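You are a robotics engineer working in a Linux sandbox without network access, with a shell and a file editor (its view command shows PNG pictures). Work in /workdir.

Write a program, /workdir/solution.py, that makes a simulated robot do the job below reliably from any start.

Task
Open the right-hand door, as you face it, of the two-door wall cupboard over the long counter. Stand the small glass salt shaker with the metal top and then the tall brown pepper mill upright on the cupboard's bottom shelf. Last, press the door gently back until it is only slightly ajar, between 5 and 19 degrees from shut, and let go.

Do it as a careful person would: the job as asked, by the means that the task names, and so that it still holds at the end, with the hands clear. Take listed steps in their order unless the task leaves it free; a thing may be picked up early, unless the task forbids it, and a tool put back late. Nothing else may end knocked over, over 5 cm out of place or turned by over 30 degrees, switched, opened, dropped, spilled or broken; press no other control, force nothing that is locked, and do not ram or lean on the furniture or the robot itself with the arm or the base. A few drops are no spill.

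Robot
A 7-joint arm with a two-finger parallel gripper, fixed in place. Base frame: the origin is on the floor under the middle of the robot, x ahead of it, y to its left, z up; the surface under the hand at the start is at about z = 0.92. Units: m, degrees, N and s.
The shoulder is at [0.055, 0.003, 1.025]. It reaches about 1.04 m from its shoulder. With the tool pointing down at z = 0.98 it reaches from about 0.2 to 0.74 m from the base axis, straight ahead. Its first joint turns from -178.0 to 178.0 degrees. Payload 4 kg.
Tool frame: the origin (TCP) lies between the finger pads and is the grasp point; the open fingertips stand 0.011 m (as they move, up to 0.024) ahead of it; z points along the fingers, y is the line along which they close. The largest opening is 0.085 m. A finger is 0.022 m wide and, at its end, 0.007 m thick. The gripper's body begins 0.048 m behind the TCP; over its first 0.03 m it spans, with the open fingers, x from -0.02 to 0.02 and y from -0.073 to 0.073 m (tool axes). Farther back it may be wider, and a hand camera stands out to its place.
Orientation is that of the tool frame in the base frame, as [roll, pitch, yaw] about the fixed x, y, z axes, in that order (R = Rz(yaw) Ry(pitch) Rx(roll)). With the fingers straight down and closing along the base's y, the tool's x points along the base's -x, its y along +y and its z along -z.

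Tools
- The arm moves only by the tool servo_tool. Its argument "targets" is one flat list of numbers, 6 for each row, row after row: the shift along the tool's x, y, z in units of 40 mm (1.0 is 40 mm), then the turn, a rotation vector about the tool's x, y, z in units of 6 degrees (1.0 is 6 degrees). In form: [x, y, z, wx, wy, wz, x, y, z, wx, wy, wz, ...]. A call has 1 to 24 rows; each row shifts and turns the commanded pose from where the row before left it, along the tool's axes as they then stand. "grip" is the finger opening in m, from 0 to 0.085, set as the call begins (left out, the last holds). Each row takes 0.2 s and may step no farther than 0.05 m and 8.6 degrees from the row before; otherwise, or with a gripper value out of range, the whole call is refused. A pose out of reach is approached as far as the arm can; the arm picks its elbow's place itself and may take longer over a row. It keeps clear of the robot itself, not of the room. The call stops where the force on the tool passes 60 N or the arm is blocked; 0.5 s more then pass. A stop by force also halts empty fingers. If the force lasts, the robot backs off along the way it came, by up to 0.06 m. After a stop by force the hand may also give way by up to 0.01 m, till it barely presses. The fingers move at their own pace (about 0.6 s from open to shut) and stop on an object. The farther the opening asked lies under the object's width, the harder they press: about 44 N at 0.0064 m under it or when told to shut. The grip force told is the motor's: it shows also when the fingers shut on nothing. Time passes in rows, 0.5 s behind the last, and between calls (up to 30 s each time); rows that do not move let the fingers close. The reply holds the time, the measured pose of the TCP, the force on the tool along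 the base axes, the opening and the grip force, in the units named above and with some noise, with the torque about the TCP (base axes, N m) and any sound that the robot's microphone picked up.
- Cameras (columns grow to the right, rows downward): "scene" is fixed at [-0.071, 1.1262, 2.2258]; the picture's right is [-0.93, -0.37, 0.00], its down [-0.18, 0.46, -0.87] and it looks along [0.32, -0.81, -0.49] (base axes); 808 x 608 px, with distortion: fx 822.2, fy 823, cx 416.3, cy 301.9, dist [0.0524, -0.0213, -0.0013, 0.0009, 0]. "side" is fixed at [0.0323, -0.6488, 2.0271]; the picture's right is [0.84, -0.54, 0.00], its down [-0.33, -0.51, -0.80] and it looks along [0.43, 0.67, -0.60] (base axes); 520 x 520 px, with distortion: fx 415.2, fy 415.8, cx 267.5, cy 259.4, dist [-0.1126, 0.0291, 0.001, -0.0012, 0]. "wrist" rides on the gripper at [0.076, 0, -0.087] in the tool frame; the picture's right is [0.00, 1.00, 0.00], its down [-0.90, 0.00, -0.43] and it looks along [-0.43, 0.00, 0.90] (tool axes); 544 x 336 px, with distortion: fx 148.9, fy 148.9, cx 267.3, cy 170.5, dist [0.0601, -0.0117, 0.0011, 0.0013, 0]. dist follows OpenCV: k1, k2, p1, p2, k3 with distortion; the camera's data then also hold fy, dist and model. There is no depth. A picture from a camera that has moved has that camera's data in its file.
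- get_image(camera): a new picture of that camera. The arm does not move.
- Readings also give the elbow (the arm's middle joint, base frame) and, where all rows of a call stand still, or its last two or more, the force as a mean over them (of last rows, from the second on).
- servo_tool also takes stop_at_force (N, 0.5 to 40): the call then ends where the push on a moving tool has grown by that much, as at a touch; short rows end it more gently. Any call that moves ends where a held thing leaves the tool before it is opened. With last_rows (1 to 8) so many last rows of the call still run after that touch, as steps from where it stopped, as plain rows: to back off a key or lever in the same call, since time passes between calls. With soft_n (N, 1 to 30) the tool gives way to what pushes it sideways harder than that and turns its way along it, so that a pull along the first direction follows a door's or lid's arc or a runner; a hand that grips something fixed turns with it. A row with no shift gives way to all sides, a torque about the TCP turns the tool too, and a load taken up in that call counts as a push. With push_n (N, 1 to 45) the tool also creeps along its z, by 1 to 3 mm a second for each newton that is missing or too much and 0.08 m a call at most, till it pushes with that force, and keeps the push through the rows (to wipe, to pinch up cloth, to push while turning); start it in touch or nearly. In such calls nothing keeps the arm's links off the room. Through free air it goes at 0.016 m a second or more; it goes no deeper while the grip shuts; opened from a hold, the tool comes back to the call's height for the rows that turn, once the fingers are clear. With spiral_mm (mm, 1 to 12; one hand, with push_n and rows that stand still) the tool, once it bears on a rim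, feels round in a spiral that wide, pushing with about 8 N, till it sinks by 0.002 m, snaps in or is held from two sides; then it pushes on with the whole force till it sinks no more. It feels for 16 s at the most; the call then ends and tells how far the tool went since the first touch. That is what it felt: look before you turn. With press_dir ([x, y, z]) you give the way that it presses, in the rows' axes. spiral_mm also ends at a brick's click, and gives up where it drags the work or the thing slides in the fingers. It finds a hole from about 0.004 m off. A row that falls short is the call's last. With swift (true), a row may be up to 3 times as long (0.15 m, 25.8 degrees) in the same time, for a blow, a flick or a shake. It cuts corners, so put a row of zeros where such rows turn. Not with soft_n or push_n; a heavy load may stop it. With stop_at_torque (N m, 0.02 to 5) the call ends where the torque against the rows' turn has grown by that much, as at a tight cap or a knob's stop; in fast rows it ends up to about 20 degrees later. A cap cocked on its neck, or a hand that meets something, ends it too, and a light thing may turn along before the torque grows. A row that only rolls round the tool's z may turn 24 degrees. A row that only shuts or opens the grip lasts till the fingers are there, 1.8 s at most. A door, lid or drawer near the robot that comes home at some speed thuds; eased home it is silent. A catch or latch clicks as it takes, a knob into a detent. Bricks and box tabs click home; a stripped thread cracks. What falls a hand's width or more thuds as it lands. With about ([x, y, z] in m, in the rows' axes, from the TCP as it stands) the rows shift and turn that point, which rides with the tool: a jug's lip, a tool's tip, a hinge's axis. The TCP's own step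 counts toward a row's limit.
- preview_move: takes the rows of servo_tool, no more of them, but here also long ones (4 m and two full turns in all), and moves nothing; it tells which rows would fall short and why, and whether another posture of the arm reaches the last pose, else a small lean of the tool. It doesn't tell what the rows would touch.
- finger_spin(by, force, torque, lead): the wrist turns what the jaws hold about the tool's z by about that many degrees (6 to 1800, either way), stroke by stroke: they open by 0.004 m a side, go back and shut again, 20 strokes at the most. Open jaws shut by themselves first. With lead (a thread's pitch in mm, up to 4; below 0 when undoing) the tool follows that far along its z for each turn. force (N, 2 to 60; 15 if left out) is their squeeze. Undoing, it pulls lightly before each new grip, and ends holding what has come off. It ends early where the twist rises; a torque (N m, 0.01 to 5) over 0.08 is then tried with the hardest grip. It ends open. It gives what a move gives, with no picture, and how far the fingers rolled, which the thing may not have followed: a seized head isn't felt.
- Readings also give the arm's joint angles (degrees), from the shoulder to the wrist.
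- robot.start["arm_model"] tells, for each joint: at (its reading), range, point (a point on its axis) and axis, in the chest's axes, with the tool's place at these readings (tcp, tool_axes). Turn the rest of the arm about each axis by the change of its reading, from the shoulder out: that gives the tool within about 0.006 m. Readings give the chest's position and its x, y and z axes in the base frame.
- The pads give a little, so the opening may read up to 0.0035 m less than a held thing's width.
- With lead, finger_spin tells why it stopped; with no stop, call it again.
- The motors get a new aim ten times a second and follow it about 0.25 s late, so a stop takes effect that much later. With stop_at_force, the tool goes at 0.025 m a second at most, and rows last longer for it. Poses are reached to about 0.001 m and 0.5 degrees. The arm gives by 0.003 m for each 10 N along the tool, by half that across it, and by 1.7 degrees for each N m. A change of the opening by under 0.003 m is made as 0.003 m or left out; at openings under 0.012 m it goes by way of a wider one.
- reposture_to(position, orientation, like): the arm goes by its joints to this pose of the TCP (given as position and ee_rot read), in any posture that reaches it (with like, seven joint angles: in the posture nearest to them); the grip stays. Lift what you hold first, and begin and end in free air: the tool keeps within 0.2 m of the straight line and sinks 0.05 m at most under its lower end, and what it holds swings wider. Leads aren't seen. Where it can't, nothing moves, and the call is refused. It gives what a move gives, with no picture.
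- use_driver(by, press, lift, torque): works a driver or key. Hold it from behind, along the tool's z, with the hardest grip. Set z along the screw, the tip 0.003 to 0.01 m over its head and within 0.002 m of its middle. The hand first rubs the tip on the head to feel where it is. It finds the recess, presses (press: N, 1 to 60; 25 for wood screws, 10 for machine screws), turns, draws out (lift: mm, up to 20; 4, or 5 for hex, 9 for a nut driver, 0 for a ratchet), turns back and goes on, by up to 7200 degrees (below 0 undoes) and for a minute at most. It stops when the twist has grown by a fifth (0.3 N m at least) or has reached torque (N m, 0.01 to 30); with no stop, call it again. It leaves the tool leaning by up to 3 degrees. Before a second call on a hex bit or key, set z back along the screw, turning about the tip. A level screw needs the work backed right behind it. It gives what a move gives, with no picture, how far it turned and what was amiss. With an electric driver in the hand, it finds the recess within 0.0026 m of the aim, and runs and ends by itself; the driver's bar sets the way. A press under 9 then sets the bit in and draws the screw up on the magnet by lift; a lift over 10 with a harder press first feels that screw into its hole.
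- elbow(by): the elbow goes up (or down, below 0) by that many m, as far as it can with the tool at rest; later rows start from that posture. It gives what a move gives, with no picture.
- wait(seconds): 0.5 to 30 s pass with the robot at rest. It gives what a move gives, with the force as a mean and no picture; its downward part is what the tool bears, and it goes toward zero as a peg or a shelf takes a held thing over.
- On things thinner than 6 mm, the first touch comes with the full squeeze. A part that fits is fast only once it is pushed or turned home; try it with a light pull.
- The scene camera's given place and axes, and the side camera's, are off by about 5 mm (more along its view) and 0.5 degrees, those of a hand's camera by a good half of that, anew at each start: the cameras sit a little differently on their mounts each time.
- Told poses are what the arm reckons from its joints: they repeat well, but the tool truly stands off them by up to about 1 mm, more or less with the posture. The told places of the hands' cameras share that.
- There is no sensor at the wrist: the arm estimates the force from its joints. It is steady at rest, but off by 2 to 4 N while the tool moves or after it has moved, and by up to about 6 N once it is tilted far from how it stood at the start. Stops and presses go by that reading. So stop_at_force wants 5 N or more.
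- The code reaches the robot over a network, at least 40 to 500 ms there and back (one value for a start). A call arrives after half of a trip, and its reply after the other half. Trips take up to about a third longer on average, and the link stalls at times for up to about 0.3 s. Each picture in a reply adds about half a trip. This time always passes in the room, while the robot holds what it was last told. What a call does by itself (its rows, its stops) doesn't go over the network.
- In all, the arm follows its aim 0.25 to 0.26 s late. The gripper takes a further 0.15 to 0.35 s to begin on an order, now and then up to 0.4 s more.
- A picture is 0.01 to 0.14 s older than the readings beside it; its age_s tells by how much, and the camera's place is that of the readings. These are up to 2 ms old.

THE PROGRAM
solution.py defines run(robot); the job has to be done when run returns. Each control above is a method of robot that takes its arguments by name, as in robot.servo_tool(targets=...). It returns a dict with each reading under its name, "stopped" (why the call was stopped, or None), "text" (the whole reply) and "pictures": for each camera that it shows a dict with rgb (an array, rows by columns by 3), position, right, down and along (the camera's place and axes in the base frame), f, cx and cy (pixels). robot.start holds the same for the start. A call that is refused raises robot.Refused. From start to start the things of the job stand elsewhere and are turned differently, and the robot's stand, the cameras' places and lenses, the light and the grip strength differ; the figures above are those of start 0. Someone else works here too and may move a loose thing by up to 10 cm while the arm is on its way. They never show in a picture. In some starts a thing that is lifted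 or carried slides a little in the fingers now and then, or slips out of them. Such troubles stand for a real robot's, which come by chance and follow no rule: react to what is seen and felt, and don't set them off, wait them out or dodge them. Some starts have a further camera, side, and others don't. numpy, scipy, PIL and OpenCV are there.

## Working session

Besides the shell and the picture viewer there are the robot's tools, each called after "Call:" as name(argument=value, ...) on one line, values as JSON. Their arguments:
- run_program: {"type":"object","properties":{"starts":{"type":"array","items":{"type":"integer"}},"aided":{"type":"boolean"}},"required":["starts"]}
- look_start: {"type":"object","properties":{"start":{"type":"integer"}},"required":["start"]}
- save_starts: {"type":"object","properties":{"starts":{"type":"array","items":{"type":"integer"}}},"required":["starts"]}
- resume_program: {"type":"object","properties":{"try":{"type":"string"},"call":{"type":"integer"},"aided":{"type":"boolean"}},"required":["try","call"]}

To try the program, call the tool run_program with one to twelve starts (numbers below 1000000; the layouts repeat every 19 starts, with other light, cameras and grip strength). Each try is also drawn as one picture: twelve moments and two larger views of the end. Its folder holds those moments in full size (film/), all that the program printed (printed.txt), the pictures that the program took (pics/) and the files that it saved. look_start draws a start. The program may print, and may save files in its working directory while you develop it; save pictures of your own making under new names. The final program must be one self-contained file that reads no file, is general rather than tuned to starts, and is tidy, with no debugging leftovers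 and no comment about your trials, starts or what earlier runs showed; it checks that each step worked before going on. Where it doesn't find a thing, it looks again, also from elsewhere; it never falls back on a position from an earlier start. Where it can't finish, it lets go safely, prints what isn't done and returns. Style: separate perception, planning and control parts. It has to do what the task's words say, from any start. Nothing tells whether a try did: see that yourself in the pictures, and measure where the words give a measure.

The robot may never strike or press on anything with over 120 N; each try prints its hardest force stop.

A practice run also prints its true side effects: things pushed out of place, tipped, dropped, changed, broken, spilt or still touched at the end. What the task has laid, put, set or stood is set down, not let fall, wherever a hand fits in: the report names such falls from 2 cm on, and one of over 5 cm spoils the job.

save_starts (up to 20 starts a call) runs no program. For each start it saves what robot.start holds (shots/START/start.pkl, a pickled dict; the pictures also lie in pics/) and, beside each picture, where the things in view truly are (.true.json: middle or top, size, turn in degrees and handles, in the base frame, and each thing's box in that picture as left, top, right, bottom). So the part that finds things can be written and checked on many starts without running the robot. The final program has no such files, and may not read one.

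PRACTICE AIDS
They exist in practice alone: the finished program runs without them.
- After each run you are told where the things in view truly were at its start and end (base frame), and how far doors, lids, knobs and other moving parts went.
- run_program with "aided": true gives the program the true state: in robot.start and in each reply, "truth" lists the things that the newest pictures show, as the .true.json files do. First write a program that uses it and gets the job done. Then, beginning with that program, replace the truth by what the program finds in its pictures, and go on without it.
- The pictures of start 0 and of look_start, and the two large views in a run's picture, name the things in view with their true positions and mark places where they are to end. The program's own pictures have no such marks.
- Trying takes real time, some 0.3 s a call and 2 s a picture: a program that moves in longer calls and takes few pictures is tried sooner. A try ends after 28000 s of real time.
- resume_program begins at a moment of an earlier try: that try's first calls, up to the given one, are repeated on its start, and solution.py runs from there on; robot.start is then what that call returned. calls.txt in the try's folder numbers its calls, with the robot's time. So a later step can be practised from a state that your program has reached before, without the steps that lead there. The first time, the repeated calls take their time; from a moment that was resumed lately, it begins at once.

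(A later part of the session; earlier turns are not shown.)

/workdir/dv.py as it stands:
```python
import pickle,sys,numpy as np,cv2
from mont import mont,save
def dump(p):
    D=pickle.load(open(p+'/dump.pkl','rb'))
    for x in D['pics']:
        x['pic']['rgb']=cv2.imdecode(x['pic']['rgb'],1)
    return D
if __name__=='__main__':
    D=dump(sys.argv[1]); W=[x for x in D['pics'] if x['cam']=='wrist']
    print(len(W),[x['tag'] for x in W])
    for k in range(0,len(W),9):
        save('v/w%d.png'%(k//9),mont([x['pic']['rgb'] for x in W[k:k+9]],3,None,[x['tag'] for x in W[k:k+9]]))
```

```bash
cd /workdir; cat src/a_shapes.py src/b_perception.py
```

```text
"""Put the salt shaker and the pepper mill away in the wall cupboard and leave its door ajar.

The file has five parts: the shapes of things, perception, planning, control and the job itself.
Lengths are in metres and angles in radians. A pose is [x, y, z, yaw, dip] in the base frame: the
hand with its camera on top and its fingers closing level, heading along yaw and pointing dip below
the horizontal. The kitchen frame has its origin on the floor under the right door's hinge, x into
the cupboard and y along the shut doors; where it lies is found from the pictures.
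"""
from contextlib import suppress
from dataclasses import dataclass, field, replace
from itertools import product

import cv2
import numpy as np
from scipy.spatial.transform import Rotation

DEG = np.pi / 180
UP = np.array([0.0, 0.0, 1.0])


class Trouble(Exception):
    """A step could not be done."""


class Slipped(Trouble):
    """The held item has left the fingers."""


# ======================================================================================
# Shapes
# ======================================================================================

COUNTER_Z = 0.92
COUNTER_FRONT = -0.438
COUNTER_ENDS = (-0.65, 0.87)
CLUTTER_FRONT = -0.14           # behind this line the counter holds the cooking things
SHELF_Z = 1.478
DOOR_WIDTH, DOOR_THICKNESS = 0.397, 0.018
DOOR_BOTTOM, DOOR_TOP = 1.46, 2.178
CUPBOARD_WIDTH = 0.797
HANDLE_XY = (-0.038, 0.362)     # axis of the upright bar, on the shut door
HANDLE_ENDS = (1.49, 1.65)
HANDLE_RADIUS = 0.006

FULL_GAP = 0.085


@dataclass(frozen=True)
class Item:
    """A round thing to put away."""
    name: str
    height: float
    radius: float
    grip_height: float
    grip_width: float
    dips: tuple                 # dips of the hand that suit it, the best first
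    hover: float                # height over the shelf at which it is carried in
    lane: tuple                 # the stretch of the shelf, along y, on which it may stand


SALT = Item("salt shaker", 0.088, 0.021, 0.052, 0.040, (14 * DEG, 8 * DEG, 3 * DEG, 22 * DEG), 0.026, (0.215, 0.32))
PEPPER = Item("pepper mill", 0.180, 0.028, 0.085, 0.050, (2 * DEG, -3 * DEG, 8 * DEG), 0.018, (0.09, 0.32))


def turned(points, angle):
    """Points turned about the z axis."""
    x, y, z = np.moveaxis(np.asarray(points, float), -1, 0)
    c, s = np.cos(angle), np.sin(angle)
    return np.stack(np.broadcast_arrays(c * x - s * y, s * x + c * y, z), -1)


def nearest_turn(angle, near):
    """The angle, give or take whole turns, that lies nearest to another."""
    return near + (angle - near + np.pi) % (2 * np.pi) - np.pi


def vectors(*parts):
    """Numbers and arrays joined along a new last axis."""
    return np.stack(np.broadcast_arrays(*parts), -1).astype(float)


@dataclass(frozen=True)
class Kitchen:
    """Where the kitchen frame lies in the base frame."""
    x: float
    y: float
    yaw: float

    def to_base(self, points):
        return turned(points, self.yaw) + [self.x, self.y, 0.0]

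    def from_base(self, points):
        return turned(np.asarray(points, float) - [self.x, self.y, 0.0], -self.yaw)

    def pose(self, points, yaw, dip):
        """The hand pose at a kitchen point, with a heading in the kitchen frame."""
        return vectors(*np.moveaxis(self.to_base(points), -1, 0), yaw + self.yaw, dip)


def pose_axes(poses):
    """The tool's x, y and z axes as the columns of a matrix."""
    yaw, dip = poses[..., 3], poses[..., 4]
    ahead = vectors(np.cos(yaw) * np.cos(dip), np.sin(yaw) * np.cos(dip), -np.sin(dip))
    across = vectors(np.sin(yaw), -np.cos(yaw), 0.0)
    return np.stack([np.cross(across, ahead), across, ahead], -1)


def shifted(poses, back=0.0, up=0.0):
    """Poses drawn back level along their heading, and raised."""
    yaw = poses[..., 3]
    return poses + vectors(-back * np.cos(yaw), -back * np.sin(yaw), up, 0.0, 0.0)


def drawn_back(poses, distance):
    """Poses drawn back along the fingers."""
    return shifted(poses, distance * np.cos(poses[..., 4]), distance * np.sin(poses[..., 4]))


@dataclass(frozen=True)
class Hand:
    """The fingers' opening and what they hold."""
    gap: float = FULL_GAP
    item: Item = None
    dip: float = 0.0            # dip at which the item stands upright
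    drop: float = 0.0           # how far its foot lies below the TCP


@dataclass(frozen=True)
class Spot:
    """Where an item is: the middle of its foot, and the direction from there to its top."""
    foot: np.ndarray
    axis: np.ndarray = field(default_factory=lambda: UP)

    @property
    def upright(self):
        return self.axis[2] > 0.9

    def point(self, height):
        return self.foot + height * self.axis

    def near(self, other, distance):
        return np.linalg.norm(self.foot - other.foot) < distance and self.axis @ other.axis > 0.9


@dataclass(frozen=True)
class Room:
    """What is known of the surroundings."""
    kitchen: Kitchen
    door: float = 0.0
    spots: dict = field(default_factory=dict)   # Item -> Spot, in the base frame
    clutter: float = CLUTTER_FRONT

    @property
    def crowded(self):
        """Whether the items are near enough to be in each other's way."""
        middles = [spot.point(item.height / 2) for item, spot in self.spots.items()]
        return len(middles) == 2 and np.linalg.norm(middles[0] - middles[1]) < 0.2

    def with_item(self, item, spot):
        return replace(self, spots={**self.spots, item: spot})

    def without(self, item):
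        return replace(self, spots={other: spot for other, spot in self.spots.items() if other != item})


class Arm:
    """Kinematics of the arm, for many postures at once."""

    def __init__(self, start):
        model = start["arm_model"]
        chest, origin = np.array(start["chest axes"]), np.array(start["chest position"])
        self.rest = np.radians(model["at"])
        self.limits = np.radians(model["range"])
        self.points = np.array(model["point"]) @ chest + origin
        self.axes = np.array(model["axis"]) @ chest
        self.axes /= np.linalg.norm(self.axes, axis=1, keepdims=True)
        self.tcp = np.array(model["tcp"]) @ chest + origin
        self.tool = Rotation.from_matrix((np.array(model["tool_axes"]) @ chest).T).as_matrix()
        self.skew = np.cross(np.eye(3), self.axes[:, None])

    def forward(self, q):
        """The TCP, the tool's axes, and a point on and the direction of each joint's axis."""
        turn = np.broadcast_to(np.eye(3), q.shape[:-1] + (3, 3))
        shift = np.zeros(q.shape[:-1] + (3,))
        points, axes = [], []
        for j, skew in enumerate(self.skew):
            points.append(turn @ self.points[j] + shift)
            axes.append(turn @ self.axes[j])
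            angle = (q[..., j] - self.rest[j])[..., None, None]
            turn = turn @ (np.eye(3) + np.sin(angle) * skew + (1 - np.cos(angle)) * (skew @ skew))
            shift = points[j] - turn @ self.points[j]
        return turn @ self.tcp + shift, turn @ self.tool, np.stack(points, -2), np.stack(axes, -2)

    @staticmethod
    def _rates(links):
        """How fast each joint shifts and turns the tool."""
        tcp, _, points, axes = links
        return np.concatenate([np.cross(axes, tcp[:, None] - points), axes], -1)

    def solve(self, q, poses, steps):
        """Reach the poses with the least joint motion, as the servo does.

        Returns the postures, their links, the error left, and how far they are from singular ones.
        """
        wanted = pose_axes(poses)
        for step in range(steps + 1):
            links = self.forward(q)
            rest = wanted @ links[1].swapaxes(1, 2)
            twist = (rest - rest.swapaxes(1, 2))[:, (2, 0, 1), (1, 2, 0)]
            twist /= np.sqrt(np.maximum(1.0 + np.trace(rest, axis1=1, axis2=2), 1e-6))[:, None]
            error, rates = np.hstack([poses[:, :3] - links[0], twist]), self._rates(links)
            gram = rates.swapaxes(1, 2) @ rates + 1e-5 * np.eye(6)
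            if step < steps:
                change = (rates @ np.linalg.solve(gram, error[..., None]))[..., 0]
                change /= np.maximum(1.0, np.abs(change).max(1, keepdims=True) / 0.6)
                q = np.clip(q + change, *self.limits.T)
        return q, links, np.linalg.norm(error, axis=1), np.sqrt(np.linalg.eigvalsh(gram)[:, 0])

    def swivel(self, q):
        """The elbow's height, the joint motion that raises it with the tool at rest, and how fast."""
        links = self.forward(q)
        points, axes = links[2:]
        direction = np.linalg.qr(self._rates(links), mode="complete")[0][..., 6]
        rate = (np.cross(axes[:, :3], points[:, 3:4] - points[:, :3])[..., 2] * direction[:, :3]).sum(1)
        return points[:, 3, 2], direction * np.sign(rate)[:, None], np.abs(rate)

    def slack(self, q):
        """The smallest distance of a joint from the end of its range."""
        return np.minimum(q - self.limits[:, 0], self.limits[:, 1] - q).min(-1)


class Body:
    """The arm, the hand and its load as a set of balls."""

    ARM_RADII = (0.058, 0.056, 0.058, 0.06, 0.06, 0.058, 0.052, 0.05, 0.05, 0.048, 0.048)
    FINGERS = slice(11, 17)

    def __init__(self, hand):
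        half = hand.gap / 2
        advance = np.sqrt(0.0575 ** 2 - (half - 0.0055) ** 2) - 0.044
        finger = [(half + 0.002, advance + 0.002, 0.011), (half + 0.004, advance - 0.018, 0.012),
                  (half + 0.017, advance - 0.040, 0.015), (0.04 + 0.4 * half, -0.058, 0.016),
                  (0.056, -0.08, 0.016)]
        balls = [(0.0, side * y, z, r) for y, z, r in finger for side in (1, -1)]
        balls += [(0.0, 0.0, -0.08, 0.035), (0.0, 0.0, -0.12, 0.039), (0.0, 0.0, -0.165, 0.039),
                  (0.0, 0.0, -0.21, 0.04), (0.0, 0.0, -0.255, 0.05), (-0.035, 0.0, -0.1, 0.023),
                  (0.076, 0.0, -0.095, 0.026), (0.055, 0.025, -0.148, 0.027), (0.055, -0.025, -0.148, 0.027)]
        if hand.item:
            up, r = np.array([np.cos(hand.dip), 0.0, -np.sin(hand.dip)]), hand.item.radius
            balls += [(*(h - hand.drop) * up, r) for h in np.linspace(r, hand.item.height - r, 5)]
        self.on_tool = np.array(balls)[:, :3]
        self.radii = np.r_[self.ARM_RADII, np.array(balls)[:, 3]]

    def centres(self, links):
        tcp, tool, points, axes = links
        shoulder, elbow, wrist = points[:, 1:2], points[:, 3:4], points[:, 5:6]
        both = np.array([[1.0], [-1.0]])
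        return np.concatenate([
            shoulder + np.array([[0.3], [0.55], [0.8]]) * (elbow - shoulder),
            elbow + 0.025 * both * axes[:, 3:4],
            elbow + np.array([[0.22], [0.42], [0.62], [0.8]]) * (wrist - elbow),
            wrist + 0.022 * both * axes[:, 5:6],
            tcp[:, None] + self.on_tool @ tool.swapaxes(1, 2)], 1)


# ======================================================================================
# Perception
# ======================================================================================

class Picture:
    """A camera's picture, made ready for matching outlines against it."""

    FINE, COARSE = 0.8, 1.8         # widths in pixels at which edges are looked for

    def __init__(self, data, centres, radii):
        """The balls given stand for the robot; what lies behind them is left out."""
        self.position = np.array(data["position"], float)
        self.axes = np.array([data["right"], data["down"], data["along"]], float)
        self.focal = np.array([data["f"], data.get("fy", data["f"])])
        self.centre = np.array([data["cx"], data["cy"]])
        height, width = data["rgb"].shape[:2]
        matrix = np.array([[self.focal[0], 0, self.centre[0]], [0, self.focal[1], self.centre[1]], [0, 0, 1]])
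        maps = cv2.initUndistortRectifyMap(matrix, np.array(data.get("dist", np.zeros(5)), float), None, matrix,
                                           (width, height), cv2.CV_32FC1)
        rgb = cv2.remap(data["rgb"], *maps, cv2.INTER_CUBIC, borderMode=cv2.BORDER_REPLICATE)
        red, green, blue = cv2.split(np.log(rgb.astype(np.float32) + 10))
        light, warmth, greenness = (red + green + blue) / 3, red - (green + blue) / 2, green - (red + blue) / 2
        reach = self._free_reach(width, height, centres, radii)
        reach[(maps[0] < 1) | (maps[0] > width - 2) | (maps[1] < 1) | (maps[1] > height - 2)] = 0
        self.colours = cv2.merge([cv2.GaussianBlur(layer, (0, 0), 1.0) for layer in (light, warmth, greenness)] + [reach])
        self.edges = {scale: cv2.merge([*self._edge_field([light, 1.5 * warmth], scale), reach])
                      for scale in (self.FINE, self.COARSE)}

    def _free_reach(self, width, height, centres, radii):
        """How far the camera sees at each pixel before it meets the robot."""
        pixels = np.stack(np.meshgrid(np.arange(1.5, width, 4), np.arange(1.5, height, 4)), -1)
        rays = np.concatenate([(pixels - self.centre) / self.focal, np.ones(pixels.shape[:2] + (1,))], -1) @ self.axes
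        rays /= np.linalg.norm(rays, axis=-1, keepdims=True)
        offsets = centres - self.position
        along, outside = rays @ offsets.T, (offsets ** 2).sum(1) - radii ** 2
        reach = np.where((along > 0) & (along ** 2 > outside) & (outside > 0), along, 9.0).min(-1, initial=9.0)
        return cv2.resize(reach.astype(np.float32), (width, height), interpolation=cv2.INTER_NEAREST)

    @staticmethod
    def _edge_field(layers, scale):
        """Each pixel's edge as a vector at twice its direction, as long as the edge stands out nearby."""
        xx = yy = xy = 0.0
        for layer in layers:
            down, right = np.gradient(cv2.GaussianBlur(layer, (0, 0), scale) * scale)
            xx, yy, xy = xx + right * right, yy + down * down, xy + right * down
        xx, yy, xy = (cv2.GaussianBlur(layer, (0, 0), 1.1 * scale) for layer in (xx, yy, xy))
        norm = xx + yy + 1.5 * cv2.GaussianBlur(xx + yy, (0, 0), 4 * scale) + 0.008 ** 2
        return (yy - xx) / norm, -2 * xy / norm

    def _sample(self, layers, points):
        """The layers at the points, 0 where these are hidden; whether they are seen; their slopes to the camera."""
        local = (points - self.position) @ self.axes.T
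        slopes = local[..., :2] / np.maximum(local[..., 2:], 1e-3)
        pixels = np.clip(slopes * self.focal + self.centre, -9, 9999).reshape(-1, 2).astype(np.float32)
        rows = np.pad(pixels, ((0, -len(pixels) % 512), (0, 0))).reshape(-1, 512, 2)
        values = cv2.remap(layers, rows, None, cv2.INTER_LINEAR).reshape(-1, layers.shape[2])[:len(pixels)]
        values = values.reshape(local.shape[:-1] + (-1,))
        seen = (local[..., 2] > 0.01) & (values[..., -1] ** 2 > (local * local).sum(-1))
        return values[..., :-1] * seen[..., None], seen, slopes

    def colour(self, points):
        """Light, warmth and greenness at the points, and whether they are seen."""
        return self._sample(self.colours, points)[:2]

    def alignment(self, points, tangents, scale):
        """How well an edge runs through each point along its tangent, from -1 to 1, and whether it is seen."""
< truncated lines 332-466 >
...3, 0.003, 0.4 * DEG, 0.002))
        # The handle's place is seen well, the yaw no better than it was known before.
        yaw = (guess[2] + kitchen.yaw) / 2
        hinge = Kitchen(*guess[:3]).to_base([*HANDLE_XY, 0.0]) - turned([*HANDLE_XY, 0.0], yaw)
        return Kitchen(*hinge[:2], yaw), match

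    @classmethod
    def door(cls, pictures, kitchen, least=-1 * DEG, most=112 * DEG):
        """The right door's angle, and how well it matches."""
        def score(angles, scale):
            hinges = np.tile([kitchen.x, kitchen.y, 0.0], (len(angles), 1))
            return np.mean([cls._door_score(picture, hinges, kitchen.yaw + angles, False, scale) for picture in pictures], 0)
        angles = np.arange(least, most, 0.25 * DEG)
        scores = (score(angles, Picture.FINE) + score(angles, Picture.COARSE)) / 2
        return angles[scores.argmax()], scores.max()


def mount_error(picture, tcp, tool):
    """How far the hand's camera sits from its told place, in the tool frame, by the open finger pads."""
    y, out, tip, root = FULL_GAP / 2, FULL_GAP / 2 + 0.007, 0.0095, -0.028
    points, tangents = strokes(
        ((0.011, y + 0.001, tip), (0.011, out - 0.001, tip), 8), ((0.009, y, tip), (-0.009, y, tip), 10),
        ((-0.011, y, tip - 0.002), (-0.011, y, root + 0.004), 12), ((0.011, out, tip - 0.001), (0.011, out, tip - 0.009), 6),
        ((0.011, y + 0.0005, tip - 0.003), (0.011, y + 0.0005, root + 0.002), 6), ((0.011, y + 0.002, root), (0.011, out - 0.001, root), 4))
    points, tangents = (np.vstack([values, values * [1, -1, 1]]) for values in (points, tangents))

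    def score(errors, scale):
        return picture.alignment(tcp + (points - errors[:, None]) @ tool.T, tangents @ tool.T, scale)[0].mean(1)
    return search(score, lattice(*[np.arange(-8, 9) * 0.0015] * 3), 0.003, (0.001,) * 3)


def counter_colour(picture, kitchen):
    """A function that gives the counter's colour behind points, or NaN where the picture doesn't show counter."""
    free = lattice(np.arange(COUNTER_FRONT + 0.02, CLUTTER_FRONT, 0.02), np.arange(-0.45, 0.8, 0.02), [COUNTER_Z])
    colours, seen = picture.colour(kitchen.to_base(free))
    usual, eye = np.median(colours[seen], axis=0) if seen.sum() > 30 else np.nan, picture.position

    def behind(points):
        reach = (eye[2] - COUNTER_Z) / np.maximum(eye[2] - points[..., 2:], 1e-3)
        return np.where(kitchen.from_base(eye + reach * (points - eye))[..., :1] > COUNTER_FRONT + 0.01, usual, np.nan) + np.zeros(3)
    return behind


@dataclass(frozen=True)
class Look:
    """How an item shows in pictures."""
    profile: tuple              # heights and radii up its side, as far as the rounded top
    rounding: float             # radius of the top's edge
    knob: tuple                 # height and radius of the metal ball on top
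    body: tuple                 # heights between which it has its own colour
    warmer: float               # how much redder than the counter that colour is
    browner: tuple              # how much browner it is: too little, fitting from and to, too much
    pale: bool                  # whether the body is paler than the top
    droop: float                # how far its top hangs when it lies


LOOKS = {SALT: Look(((0.005, 0.0192), (0.058, 0.0173), (0.0735, 0.017)), 0.012, (0.073, 0.0162), (0.012, 0.042),
                    0.1, (-0.3, -0.1, 0.26, 0.4), True, 3.5 * DEG),
         PEPPER: Look(((0.0025, 0.027), (0.052, 0.0245), (0.12, 0.0213), (0.153, 0.0237)), 0.013, (0.1745, 0.0065), (0.02, 0.15),
                      0.25, (0.1, 0.33, 0.8, 1.1), False, 1.6 * DEG)}


@dataclass(frozen=True)
class Sighting:
    """Where an item seems to be."""
    spot: Spot
    support: float              # by how much the pictures match better than chance, in all
    close: float                # the match in the first picture, the hand's


class ItemFinder:
    """Finds a round item by its outline and its colour. A search returns a Spot and its match."""

    CHANCE, CLEAR = 0.3, 0.36   # matches that mean nothing, and that can be relied on from near by

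    def __init__(self, item):
        self.item, self.look = item, LOOKS[item]
        heights, radii = np.transpose(self.look.profile)
        self.heights = np.linspace(heights[0], heights[-1], 12)[:, None]
        self.radii = np.interp(self.heights, heights, radii)
        self.slopes = np.gradient(self.radii[:, 0], self.heights[:, 0])[:, None]

    def outline(self, feet, axes, camera):
        """Points and tangents of the two flanks, the foot, the top and the knob as a camera sees them."""
        feet, axes = feet[:, None], axes[:, None]
        level = ((camera - feet) * axes).sum(-1, keepdims=True)
        towards = camera - feet - level * axes
        distance = np.linalg.norm(towards, axis=-1, keepdims=True) + 1e-6
        towards = towards / distance
        aside = np.cross(axes, towards)
        cosines = np.clip((self.radii + self.slopes * (level - self.heights)) / distance, -0.9, 0.9)
        parts = []
        for side in (1, -1):
            outward = cosines * towards + side * np.sqrt(1 - cosines ** 2) * aside
            parts.append((feet + self.heights * axes + self.radii * outward, axes + self.slopes * outward))
        angles = np.linspace(-60, 60, 7)[:, None] * DEG
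        outward = np.cos(angles) * np.sign(level) * towards + np.sin(angles) * aside
        parts.append((feet + self.heights[0] * axes + self.radii[0] * outward, np.cross(axes, outward)))
        for height, ring, radius, turns in ((self.heights[-1], self.radii[-1] - self.look.rounding, self.look.rounding, angles),
                                            (self.look.knob[0], 0.0, self.look.knob[1], 2.6 * angles)):
            view = unit(feet + height * axes - camera)
            normals = np.cos(turns) * np.cross(aside, view) + np.sin(turns) * aside
            outward = unit(normals - (normals * axes).sum(-1, keepdims=True) * axes)
            parts.append((feet + height * axes + ring * outward + radius * normals, np.cross(normals, view)))
        return parts

    def _edge_score(self, picture, feet, axes, scale):
        one, other, foot, top, knob = (picture.alignment(*part, scale)[0].mean(1)
                                       for part in self.outline(feet, axes, picture.position))
        return 0.17 * (one + other + np.minimum(one, other) + foot + top) + 0.15 * knob

    def _patches(self, picture, feet, axes):
        """Points as a camera sees them: within the item's four sides, just beyond these, on its knob, and up its face."""
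        feet, axes, radius = feet[:, None], axes[:, None], self.item.radius
        view = unit(feet + self.item.height / 2 * axes - picture.position)
        aside = unit(np.cross(view, axes))
        along, across = np.cross(aside, view), np.linspace(-0.4, 0.4, 4)[:, None] * radius * aside
        body = feet + np.linspace(*self.look.body, 4)[:, None] * axes
        top = feet + self.heights[-1] * axes + across
        order = np.arange(0.5, 16)[:, None]
        spiral = 0.8 * np.sqrt(order / 16) * (np.cos(2.4 * order) * aside + np.sin(2.4 * order) * along)
        facing = np.stack([0.87 * np.cross(aside, axes) + share * aside for share in (-0.45, 0.0, 0.45)])
        return (np.stack([body + 0.35 * radius * aside, body - 0.35 * radius * aside, body, top]),
                np.stack([body + 1.6 * radius * aside, body - 1.6 * radius * aside,
                          feet + across - 1.5 * radius * along, top + 1.5 * radius * along]),
                feet + self.look.knob[0] * axes + self.look.knob[1] * spiral,
                body + 0.85 * radius * facing)

    def _colour_score(self, picture, feet, axes, ground=None):
        """How well the item's colour stands out on all four sides, and its metal glints.

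        With the ground's colour given, it counts against the item where something else surrounds it.
        """
        patches = self._patches(picture, feet, axes)
        (inside, seen_inside), (beside, seen_beside), (knob, seen_knob), (face, seen_face) = map(picture.colour, patches)
        lighter, warmer, _ = np.moveaxis(inside - beside, -1, 0)
        fit = np.minimum(np.clip(warmer / self.look.warmer, -1, 1),
                         np.interp(warmer - 0.15 * lighter, self.look.browner, (-1, 1, 1, -1)))
        sides = (fit * (seen_inside & seen_beside)).mean(2)
        glint = np.clip((knob[..., 0].std(1) - 0.06) / 0.12, 0, 1) * seen_knob.all(1)
        score = 0.2 * sides.mean(0) + 0.06 * sides.min(0) + 0.14 * glint * np.clip(2 * sides.mean(0), 0, 1)
        if self.look.pale:
            plain_view = seen_face.all((0, 2)) & seen_knob.all(1) & (seen_beside.mean((0, 2)) > 0.7)
            score -= plain_view * self._pallor_faults(face[..., 0], knob[..., 0], beside[..., 0], axes)
        if ground is not None:
            lighter, warmer, _ = np.moveaxis(beside - ground(patches[1]), -1, 0)
            foreign = np.clip(np.maximum((np.abs(lighter) - 0.35) / 0.3, (warmer - 0.06) / 0.07), 0, 1)
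            score -= 0.5 * np.nan_to_num(foreign * seen_beside).mean((0, 2))
        return score

    @staticmethod
    def _pallor_faults(face, knob, beside, axes):
        """What speaks against an evenly pale body under a dark top, by lightness. Lying, the body catches more light."""
        uneven = (face.std(2).mean(0) - 0.1) / 0.15
        dark_body = (0.3 - 0.5 * axes[:, 2] - face.mean((0, 2)) + knob.mean(1)) / 0.35
        light_top = (np.median(knob, 1) - np.median(beside, (0, 2)) - 0.05) / 0.25
        return np.array([0.15, 0.2, 0.2]) @ np.clip([uneven, dark_body, light_top], 0, 1)

    def _search(self, pictures, place, guesses, apart, steps, tint, count=4):
        """place turns guesses into feet and axes; tint scores the colours in a picture for these."""
        def score(batch, scale):
            placed = place(batch)
            return np.mean([self._edge_score(picture, *placed, scale) + tint(picture, *placed) for picture in pictures], 0)
        if len(guesses) > 4000:
            likeness = in_batches(lambda batch: tint(pictures[0], *place(batch)), guesses)
            guesses = guesses[np.argsort(-likeness)[:4000]]
        guess, match = search(score, guesses, apart, steps, count)
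        return Spot(*(values[0] for values in place(guess[None]))), match

    def standing(self, pictures, kitchen, area, level=COUNTER_Z):
        """Upright in an area of the kitchen frame, given as the ranges of x and y."""
        def place(guesses):
            return kitchen.to_base(vectors(*guesses.T, level)), np.tile(UP, (len(guesses), 1))

        def tint(*placed):
            return self._colour_score(*placed) if level == COUNTER_Z else 0.0
        guesses = lattice(*(np.arange(low, high + 0.001, 0.006) for low, high in area))
        return self._search(pictures, place, guesses, 0.02, (0.003, 0.003), tint)

    def lying(self, pictures, kitchen, area, headings=np.arange(0, 360, 10) * DEG):
        """On its side on the counter, with its middle in the area and its top along one of the headings."""
        grounds = {picture: counter_colour(picture, kitchen) for picture in pictures}

        def place(guesses):
            axes = turned([np.cos(self.look.droop), 0.0, -np.sin(self.look.droop)], guesses[:, 2])
            below = kitchen.to_base(vectors(*guesses.T[:2], COUNTER_Z + self.item.radius))
            return below - axes * [1.0, 1.0, 0.0] * self.item.height / 2, axes

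        def tint(picture, feet, axes):
            return self._colour_score(picture, feet, axes, grounds[picture])
        guesses = lattice(*(np.arange(low, high + 0.001, 0.008) for low, high in area), headings)
        return self._search(pictures, place, guesses, (0.03, 0.03, 60 * DEG), (0.003, 0.003, 3 * DEG), tint, 8)

    def again(self, pictures, kitchen, spot, leeway):
        """Much as it is at a spot on the counter, within a leeway."""
        area = square(kitchen.from_base(spot.point(self.item.height / 2)), leeway)
        if spot.upright:
            return self.standing(pictures, kitchen, area)
        return self.lying(pictures, kitchen, area, np.arctan2(spot.axis[1], spot.axis[0]) + np.array([-8, 0, 8]) * DEG)

    def sightings(self, pictures, kitchen, area, upright):
        """The best find in each picture of an area of the counter, held against all of them."""
        found = []
        for picture in pictures:
            spot, match = (self.standing if upright else self.lying)([picture], kitchen, area)
            if match > self.CHANCE:
                spots, matches = zip(*(self.again([other], kitchen, spot, 0.024) for other in pictures))
                support = np.maximum(np.array(matches) - self.CHANCE, 0).sum()
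                found.append(Sighting(spots[0] if matches[0] > self.CLEAR else spot, support, matches[0]))
        return found

    def held(self, picture, tcp, tool, hand):
        """How far the foot of the item between the fingers hangs below the TCP, and the match."""
        axis = np.cos(hand.dip) * tool[:, 0] - np.sin(hand.dip) * tool[:, 2]

        def score(guesses, scale):
            feet = tcp - guesses[:, :1] * axis + guesses[:, 1:] * np.cross(axis, tool[:, 1])
            return (self._edge_score(picture, feet, np.tile(axis, (len(feet), 1)), scale)
                    - 0.04 * (guesses[:, 1] / 0.005) ** 2)
        guesses = lattice(np.arange(hand.drop - 0.006, self.item.height - 0.008, 0.001), np.arange(-2, 3) * 0.002)
        guess, match = search(score, guesses, (0.005, 0.01), (0.0005, 0.001))
        return guess[0], match


class Eyes:
    """Takes pictures and makes them ready."""

    def __init__(self, robot, arm, driver):
        self.robot, self.arm, self.driver = robot, arm, driver
        self.cameras = sorted(robot.start["pictures"], key=lambda camera: camera != "wrist")
        self.mount_errors = []

    def _ready(self, camera, data):
        body, (tcp, tool) = Body(Hand(self.driver.gap)), self.driver.frame
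        if camera == "wrist":
            if self.driver.gap > FULL_GAP - 0.001 and len(self.mount_errors) < 5:
                self.mount_errors.append(mount_error(Picture(data, np.zeros((0, 3)), np.zeros(0)), tcp, tool)[0])
            data = {**data, "position": data["position"] + tool @ np.median(self.mount_errors or [np.zeros(3)], axis=0)}
        return Picture(data, body.centres(self.arm.forward(self.driver.posture[None]))[0], body.radii)

    def first(self):
        """The pictures given at the start, the hand's first."""
        return [self._ready(camera, self.robot.start["pictures"][camera]) for camera in self.cameras]

    def look(self, camera="wrist"):
        return self._ready(camera, self.robot.get_image(camera=camera)["pictures"][camera])

    def look_round(self):
        """New pictures from all cameras, the hand's first."""
        return [self.look(camera) for camera in self.cameras]
```

```bash
cd /workdir; cat runs/016_start77/log.txt | cut -c1-200 | sed -n 80,140p; ls runs/016_start77 runs/016_start77/pics | head -80; grep -n -B6 -A6 "no clear" runs/016_start71/log.txt | cut -c1-200; cat spy.py; cat pev.py
```

```text
* locate sup0.46 close0.16 pepp [ 0.515 -0.084  1.01 ] up true ([0.518, -0.065, 1.01], 0) 0.9s
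* handling dip 3 Pick c5.9 L2 E1 [-1.532  0.053  0.135  1.496  0.   ] | Place c10.6 L2 E0 [0.082 0.299 0.054 0.   ] 10.9s
  51 servo t154 travel r11  [0.6457, 0.0433, 1.252] F [2.6, 3.5, -0.7] g 0.0853 0.1 [110 -39 105  85 -39  50  85]  
  52 elbow t158 travel r0 {'by': -0.195} [0.6457, 0.0431, 1.2519] F [2.4, 2.0, 0.2] g 0.0853 0.0 [118 -72  59  85  43  50  25]  
  53 servo t163 travel r24  [0.4013, 0.0103, 1.1697] F [-0.1, 0.8, -1.1] g 0.0853 0.1 [ 58   1  47  84  12  93 -82]  
  54 servo t165 travel r3  [0.3704, 0.0073, 1.1594] F [-0.1, 0.3, 0.4] g 0.0853 0.1 [ 55  -2  48  88   6  94 -94]  
  55 pic wrist stow/take
  56 pic scene stow/take
* locate sup0.29 close-0.01 salt [0.37  0.03  0.938] lie-88 true ([0.372, 0.076, 0.964], 0) 18.0s
* locate sup0.91 close0.71 pepp [ 0.522 -0.067  1.01 ] up true ([0.518, -0.065, 1.01], 0) 1.8s
PRINT Trouble: the salt shaker isn't where it seemed to be.
  57 pic wrist stow/take/find
  58 pic scene stow/take/find
* locate sup0.66 close0.51 salt [0.375 0.075 0.964] up true ([0.372, 0.076, 0.964], 0) 8.2s
* locate sup0.91 close0.71 pepp [ 0.522 -0.067  1.01 ] up true ([0.518, -0.065, 1.01], 0) 0.8s
* handling dip 8 Pick c3.3 L1 E1 [1.462 0.049 0.114 0.709 0.   ] | Place c7.8 L2 E0 [0.061 0.31  0.266 0.   ] 6.4s
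  59 servo t192 travel r24  [0.3638, -0.0285, 1.1598] F [2.3, 2.3, -0.1] g 0.0853 0.0 [ 94 -66  32 108  41  88  -4]  
  60 servo t194 travel r6  [0.3629, -0.0373, 1.1604] F [2.0, 1.0, -0.8] g 0.0853 0.1 [109 -80  33  94  35 102  24]  
  61 elbow t197 travel r0 {'by': 0.17} [0.3618, -0.0373, 1.1603] F [1.8, 1.7, -0.1] g 0.0853 0.0 [ 86 -56  66  94   6  86  65]  
  62 pic wrist stow/take
  63 pic scene stow/take
* locate sup0.29 close0.03 salt [0.37  0.03  0.938] lie-88 true ([0.372, 0.076, 0.964], 0) 7.2s
* locate sup0.46 close0.24 pepp [ 0.515 -0.083  1.01 ] up true ([0.518, -0.065, 1.01], 0) 0.6s
* handling dip 3 Pick c4.4 L2 E1 [-1.538  0.054  0.131  1.574  0.   ] | Place c9.1 L2 E0 [0.081 0.305 0.093 0.   ] 19.0s
  64 servo t215 travel r1  [0.3619, -0.0374, 1.1603] F [2.3, 1.7, 0.0] g 0.0853 0.1 [ 86 -56  67  94   6  87  65]  
  65 elbow t217 travel r0 {'by': -0.152} [0.3622, -0.0375, 1.1603] F [1.6, 1.8, -0.2] g 0.0853 0.0 [105 -77  38  94  32  99  29]  
  66 servo t222 travel r24  [0.369, -0.0011, 1.16] F [-0.1, 0.5, -1.2] g 0.0853 0.0 [ 59  -8  43  92  15  91 -69]  
  67 servo t224 travel r6  [0.3699, 0.0075, 1.1605] F [0.5, 0.7, 0.1] g 0.0853 0.0 [ 52  -3  49  87   2  94 -91]  
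  68 pic wrist stow/take
  69 pic scene stow/take
* locate sup0.65 close0.50 salt [0.374 0.074 0.964] up true ([0.372, 0.076, 0.964], 0) 13.0s
* locate sup0.91 close0.71 pepp [ 0.522 -0.066  1.01 ] up true ([0.518, -0.065, 1.01], 0) 1.0s
* handling dip 8 Pick c2.8 L1 E0 [-1.197  0.049  0.09   0.818  0.   ] | Place c7.9 L1 E0 [0.061 0.288 0.02  0.007] 10.4s
  70 servo t246 travel r8  [0.3418, 0.1562, 1.1595] F [0.8, 0.4, -2.4] g 0.0853 0.0 [  80   14   26   86   31  104 -120]  
  71 pic wrist stow/take
  72 pic scene stow/take
* locate sup0.76 close0.61 salt [0.372 0.079 0.964] up true ([0.372, 0.076, 0.964], 0) 16.5s
* locate sup0.94 close0.77 pepp [ 0.524 -0.067  1.01 ] up true ([0.518, -0.065, 1.01], 0) 1.7s
  73 servo t261 grip_item r14  [0.351, 0.1334, 0.9855] F [0.4, 1.3, -3.2] g 0.0853 0.1 [  84   49   26  106   38   90 -147]  
  74 pic wrist stow/take/grip_item
* again m0.74 salt [0.376 0.074 0.964] up true ([0.372, 0.076, 0.964], 0) 0.2s
* again m0.63 salt [0.375 0.077 0.964] up true ([0.372, 0.076, 0.964], 0) 0.1s
  75 servo t265 grip_item r9 {'stop_at_force': 10} [0.3747, 0.0774, 0.972] F [2.5, 1.6, -3.5] g 0.0853 0.0 [  80   50   28  114   42   81 -151]  
  76 servo t267 grip_item r4 {'grip': 0.0} [0.3747, 0.0774, 0.972] F [2.5, 1.6, -3.4] g 0.0372 41.0 [  80   50   28  114   42   81 -151]  
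  77 servo t271 lift r15  [0.4232, 0.0774, 1.1825] F [2.1, 0.4, -5.3] g 0.0372 41.0 [  79   28   35  100   56   99 -125]  
  78 servo t272 put r4  [0.4237, 0.0773, 1.1113] F [1.4, 0.1, -3.5] g 0.0372 41.3 [  76   30   32  103   49   91 -129]  
FORCED DROP
  79 servo t274 put r3 {'grip': 0.085} [0.4236, 0.0772, 1.1116] F [1.4, 0.1, -2.3] g 0.0853 0.1 [  76   30   32  103   49   91 -129]  thud
PRINT Trouble: forced drop.
  80 wait t277 note_loss r0 {'seconds': 2.0} [0.4236, 0.0772, 1.1116] F [1.4, 0.2, -2.3] g 0.0853 0.1 [  76   30   32  103   49   91 -129]  
  81 pic wrist stow/take/find
  82 pic scene stow/take/find
* locate salt shaker NONE ([0.349, 0.122, 0.939], 93) 5.2s
* locate sup0.79 close0.78 pepp [ 0.521 -0.064  1.01 ] up true ([0.518, -0.065, 1.01], 0) 0.6s
* plan View c1.6 L2 E0 [0.032 1.033 0.309] 2.0s
  83 servo t288 travel r6  [0.4606, 0.0328, 1.2758] F [1.2, 1.2, -1.9] g 0.0853 0.1 [ 72   0  32  84  49  92 -83]  
  84 servo t290 travel r9  [0.266, 0.0718, 1.1849] F [1.6, 0.1, -0.4] g 0.0853 0.1 [ 89 -34   9 110  36  96 -73]  
  85 pic wrist stow/take/find
  86 pic scene stow/take/find
* locate sup0.71 close0.67 salt [0.352 0.123 0.938] lie148 true ([0.349, 0.122, 0.939], 93) 6.6s
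* locate sup0.91 close0.74 pepp [ 0.522 -0.065  1.01 ] up true ([0.518, -0.065, 1.01], 0) 0.5s
runs/016_start77:
calls.txt
dump.pkl
film
film.png
log.txt
pics
printed.txt
solution.py

runs/016_start77/pics:
000_scene.json
000_scene.png
000_side.json
000_side.png
000_wrist.json
000_wrist.png
006_wrist.json
006_wrist.png
021_wrist.json
021_wrist.png
022_scene.json
022_scene.png
024_wrist.json
024_wrist.png
025_scene.json
025_scene.png
031_wrist.json
031_wrist.png
032_scene.json
032_scene.png
034_wrist.json
034_wrist.png
038_wrist.json
038_wrist.png
039_scene.json
039_scene.png
042_wrist.json
042_wrist.png
043_scene.json
043_scene.png
046_wrist.json
046_wrist.png
050_wrist.json
050_wrist.png
051_scene.json
051_scene.png
055_wrist.json
055_wrist.png
056_scene.json
056_scene.png
059_wrist.json
059_wrist.png
063_wrist.json
063_wrist.png
064_scene.json
064_scene.png
071_wrist.json
071_wrist.png
072_scene.json
072_scene.png
073_wrist.json
073_wrist.png
074_scene.json
074_scene.png
079_wrist.json
079_wrist.png
080_scene.json
080_scene.png
086_wrist.json
086_wrist.png
087_scene.json
087_scene.png
090_wrist.json
090_wrist.png
091_scene.json
091_scene.png
094_wrist.json
094_wrist.png
102_wrist.json
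34-* locate sup0.28 close0.00 pepp [ 0.278 -0.134  1.01 ] up true ([0.265, -0.131, 1.01], 0) 0.4s
35-* handling dip 8 Pick c8.5 L7 E1 [-1.835  0.079  0.091  0.611  0.   ] | Place c13.6 L2 E1 [0.1   0.312 0.157 0.   ] 70.3s
36-  25 servo t93 travel r8  [0.4195, -0.4354, 1.5313] F [2.5, -2.2, -0.1] g 0.0851 0.1 [ -85   75 -117   42  145  -68 -110]  
37-  26 elbow t96 travel r0 {'by': 0.109} [0.4193, -0.4353, 1.5313] F [1.6, -0.5, 0.1] g 0.0851 0.0 [ -87   59  -67   42   95  -87 -101]  
38-* review n1 8.5 -> None 0.0s
39-* review n250 8.5 -> None 0.1s
40:PRINT Trouble: the arm finds no clear way.
41-  27 pic wrist stow/take/find
42-  28 pic scene stow/take/find
43-* locate salt shaker NONE ([0.223, -0.01, 0.964], 0) 0.5s
44-* locate sup0.29 close0.00 pepp [ 0.278 -0.134  1.01 ] up true ([0.265, -0.131, 1.01], 0) 0.5s
45-* handling dip 14 Pick c4.4 L3 E1 [-1.806  0.024  0.091  0.518  0.   ] | Place c9.9 L2 E0 [ 0.085  0.242 -0.428  0.007] 7.8s
46-  29 servo t107 travel r9  [0.4179, -0.3612, 1.342] F [1.1, -1.8, -0.2] g 0.0851 0.1 [-123   32  -63  107   83  -69  -46]  


# ---- practice harness (not part of the final program)
import pickle,time,traceback,builtins
np.set_printoptions(precision=3,suppress=True,linewidth=220)
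LOG=open('log.txt','w')
def log(*a): builtins.print(*a,file=LOG,flush=True)
def print(*a): log('PRINT',*a); builtins.print(*a)
class Spy:
    def __init__(s,r):
        s.r=r; s.start=dict(r.start); s.Refused=r.Refused; s.log=[]; s.pics=[]; s.truth={}; s.tr(r.start); s.last=r.start; s.tag='start'; s.job=None; s.lifts=0
        if NOSIDE is True or (NOSIDE==2 and int(abs(r.start['joint angles'][0])*10+.5)%2): s.start['pictures']={k:v for k,v in r.start['pictures'].items() if k!='side'}
        for c,p in r.start['pictures'].items(): s.keep(c,p,r.start)
    def tr(s,o):
        for x in o.get('truth') or []: s.truth[x['name']]=x
    def keep(s,cam,p,o):
        p=dict(p); p['rgb']=cv2.imencode('.png',p['rgb'])[1]
        s.pics.append(dict(cam=cam,pic=p,tag=s.tag,truth=dict(s.truth),seen=[x['name'] for x in o.get('truth') or []],reading={k:v for k,v in s.last.items() if k not in('pictures','truth')},call=len(s.log),kitchen=s.job and s.job.room and tuple(vars(s.job.room.kitchen).values()),hand=s.job and (s.job.hand.item and s.job.hand.item.name,s.job.hand.dip,s.job.hand.drop)))
    def __getattr__(s,n):
        def f(**kw):
            s.tag='/'.join(x.name for x in traceback.extract_stack() if x.name in vars(Job) and x.name not in('do','attempt','go','move','__init__'))
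            try: o=getattr(s.r,n)(**kw)
            except s.Refused as e: log('  REFUSED',n,e); raise
            s.tr(o); oo={k:v for k,v in o.items() if k not in('pictures','truth')}; s.log.append((n,kw,oo,s.tag))
            if n=='get_image': s.keep(kw['camera'],o['pictures'][kw['camera']],o); log('  %d pic %s %s'%(len(s.log),kw['camera'],s.tag))
            else:
                s.last=o
                log('  %d %s t%.0f'%(len(s.log),n[:5],o['t']),s.tag.split('/')[-1],'r%d'%(len(kw.get('targets',[]))//6),{k:round(v,3) for k,v in kw.items() if k!='targets'} or '',o['position'],'F',o['force'],'g',o['finger_gap'],o['finger_force'],np.round(o['joint angles']).astype(int),(o['stopped'] or '')[:70],o.get('heard',''))
            return o
        return f
def true(it):
    t=SPY.truth.get(it.name); return t and (t['centre'],t.get('tilt'))
def wrap(cls,name,show):
    raw=vars(cls)[name]; f=getattr(cls,name)
    def g(*a,**k):
        t=time.time(); r=f(*a,**k); m=show(r,*a,**k)
        if m: log('*',name,m,'%.1fs'%(time.time()-t))
        return r
    setattr(cls,name,staticmethod(g) if isinstance(raw,classmethod) else g)
def kerr(K):
    d=SPY.truth.get('right pantry cupboard door')
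    if not d: return np.array([K.x,K.y,K.yaw/DEG])
    if not hasattr(Spy,'K'):
        piv=np.array(d['pivot']); h=np.array(d['handles'][0])-piv; Spy.K=Kitchen(piv[0],piv[1],np.radians(5*round(np.degrees(np.arctan2(h[1],h[0])-np.arctan2(0.362,-0.038))/5)))
    return 'err',np.r_[(Spy.K.from_base(K.to_base([-0.038,0.362,0]))-[-0.038,0.362,0])[:2]*1000,(K.yaw-Spy.K.yaw)/DEG].round(1)
def sp(it,s): return '%s %s %s true %s'%(it.name[:4],s.point(it.height/2),'up' if s.upright else 'lie%.0f'%np.degrees(np.arctan2(s.axis[1],s.axis[0])),true(it))
def pl(p): return p and '%s c%.1f L%d E%d %s'%(type(p.manoeuvre).__name__,p.cost,len(p.legs),np.isfinite(p.legs[:,5]).sum(),p.choice)
wrap(CupboardFinder,'kitchen',lambda r,*a:'%s m%.2f'%(kerr(r[0]),r[1]))
wrap(CupboardFinder,'refined',lambda r,*a:'%s m%.2f'%(kerr(r[0]),r[1]))
wrap(CupboardFinder,'door',lambda r,p,*a:'%.1f m%.2f n%d true %s'%(r[0]/DEG,r[1],len(p),SPY.truth.get('right pantry cupboard door',{}).get('now')))
wrap(Job,'locate',lambda r,j,it,p,least:'sup%.2f close%.2f %s'%(r.support,r.close,sp(it,r.spot)) if r else '%s NONE %s'%(it.name,true(it)))
for n in('standing','again'): wrap(ItemFinder,n,lambda r,f,*a:'m%.2f %s'%(r[1],sp(f.item,r[0])) if traceback.extract_stack()[-3].name in vars(Job) else None)
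wrap(ItemFinder,'held',lambda r,f,p,tcp,tool,h:'drop %.4f m%.2f was %.4f true %s'%(*r,h.drop,true(f.item) and (round(tcp[2]-true(f.item)[0][2]+f.item.height/2,4),true(f.item)[1])))
wrap(Planner,'handling',lambda r,*a:'dip %.0f %s | %s'%(r[0].manoeuvre.hand.dip/DEG,pl(r[0]),pl(r[1])))
wrap(Job,'plan',lambda r,*a:pl(r))
wrap(Planner,'review',lambda r,s,room,h,p,st,n:'n%d %.1f -> %s'%(n,p.cost,pl(r)) if n>1 or not r else None)
_put=Job.put
def put(j,plan):
    SPY.lifts+=1
    if SPY.lifts in DROPS:
        rng=np.random.default_rng(int(SPY.start['joint angles'][0]*10+9999)+SPY.lifts)
        j.driver.glide(j.driver.pose+[0,0,-0.07,0,rng.uniform(.05,.25)],0.02)
        log('FORCED DROP'); j.driver._note(SPY.servo_tool(targets=[0.,0,0,0,0,0]*3,grip=0.085)); j.driver.loaded=False; raise Slipped('forced drop')
    return _put(j,plan)
Job.put=put
def run(robot):
    global SPY
    SPY=Spy(robot); t=time.time()
    try: SPY.job=Job(SPY); SPY.job.do()
    except Exception: log(traceback.format_exc()); raise
    finally: pickle.dump(dict(log=SPY.log,pics=SPY.pics),open('dump.pkl','wb')); log('real %.0f s'%(time.time()-t))
import os; os.environ['OMP_NUM_THREADS']='1'
import sys,time,glob
exec(open('src/a_shapes.py').read()+open('src/b_perception.py').read())
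cv2.setNumThreads(1)
from cam import load,truth,kframe
from dv import dump
from mont import mont,save
np.set_printoptions(precision=3,suppress=True,linewidth=220)
IDS=[0,1,2]+list(range(4,22))+list(range(23,41))
ARM=Arm(load(0))
def mk(data,reading):
    b=Body(Hand(reading['finger_gap'])); c=b.centres(ARM.forward(np.radians(reading['joint angles'])[None]))[0]
    p=Picture(data,c,b.radii); p.data=data; return p
def kerr(K,T):
    T=Kitchen(*T); d=T.from_base(K.to_base([-0.038,0.362,0]))-[-0.038,0.362,0]; return np.r_[d[:2]*1000,np.degrees(K.yaw-T.yaw)].round(1)
RUNS=sorted(glob.glob('runs/007*'))
def tool_of(r): return np.array(r['position']),Rotation.from_euler('xyz',r['ee_rot'],degrees=True).as_matrix()
def bare(data): return Picture(data,np.array([[9.,9,9]]),np.array([0.01]))
def calib(D):
    return np.mean([mount_error(bare(x['pic']),*tool_of(x['reading']))[0] for x in D['pics'] if x['cam']=='wrist' and x['tag'].split()[0] in('start','cupboard')],0)
def mk2(x,e):
    d=dict(x['pic'])
    if x['cam']=='wrist': d['position']=d['position']+tool_of(x['reading'])[1]@e
    return mk(d,x['reading'])
def stand(F,P,K,z=0.92,xs=(-.44,-.1),ys=(-.45,.8),count=6):
    def score(g,scale):
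        feet=K.to_base(np.c_[g,np.full(len(g),z)]); ax=np.tile(UP,(len(g),1))
        return sum(F.score(p,feet,ax,scale) for p in P)
    g=lattice(np.arange(*xs,0.006),np.arange(*ys,0.006)); sc=in_batches(lambda b:score(b,Picture.COARSE),g)
    return sorted([climb(lambda b:score(b,Picture.FINE),x,(0.003,0.003)) for x in peaks(g,sc,0.025,count)],key=lambda f:-f[1])
def rep(fits,t):
    d=[np.linalg.norm(f[0][:2]-t[:2]) for f in fits]; good=[(f,dd) for f,dd in zip(fits,d) if dd<0.03]; bad=[f for f,dd in zip(fits,d) if dd>=0.03]
    a='%4.1fmm %.2f'%(good[0][1]*1000,good[0][0][1]) if good else '   none    '
    return a+'/%.2f'%(bad[0][1] if bad else 0)+('!' if d[0]>0.03 else ' ')
from cam import proj
def crop(p,F,spots,centre,size=0.09,S=300,gamma=0.7):
    c=p.data; uv=proj(c,centre)
    if not np.isfinite(uv).all(): return np.zeros((S,S,3),np.uint8)
    r=size*c['f']/((centre-c['position'])@c['along']); s=S/2/r
    M=np.array([[s,0,S/2-s*uv[0]],[0,s,S/2-s*uv[1]]]); im=cv2.warpAffine((255*(c['rgb']/255.)**gamma).astype(np.uint8),M,(S,S),flags=cv2.INTER_CUBIC)
    for sp,col in zip(spots,((0,255,0),(255,0,0),(255,255,0))):
        for pts,_ in F.outline(sp.foot[None],sp.axis[None],p.position):
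            for q in proj(c,pts[0]):
                if np.isfinite(q).all(): cv2.circle(im,tuple((M@np.r_[q,1]).round().astype(int).tolist()),1,col,-1)
    return im

AREA=((-.44,-.08),(-.45,.8))
def near(t,r): return ((max(t[0]-r,-.44),t[0]+r),(t[1]-r,t[1]+r))
def er(f,it,x): return '%5.1f %.2f'%(np.linalg.norm(f[0].point(it.height/2)-x[it.name]['centre'])*1000,f[1])
def calib2(D): return np.median([mount_error(bare(x['pic']),*tool_of(x['reading']))[0] for x in [x for x in D['pics'] if x['cam']=='wrist' and x['reading']['finger_gap']>.084][:5]],0)
def pairs(pattern):
    "HIGH and NEAR wrist pictures of each pick"
    for d in sorted(glob.glob(pattern)):
        D=dump(d); e=calib2(D); W=[x for x in D['pics'] if x['cam']=='wrist']
        for a,b in zip(W,W[1:]):
            if b['tag'].endswith('grip_item'):
                tcp=np.array(b['reading']['position']); it=min((SALT,PEPPER),key=lambda i:np.linalg.norm((tcp+.06*tool_of(b['reading'])[1][:,2])-b['truth'][i.name]['centre']))
                yield d,it,mk2(a,e),mk2(b,e),Kitchen(*b['kitchen']),b['truth'][it.name],b
```

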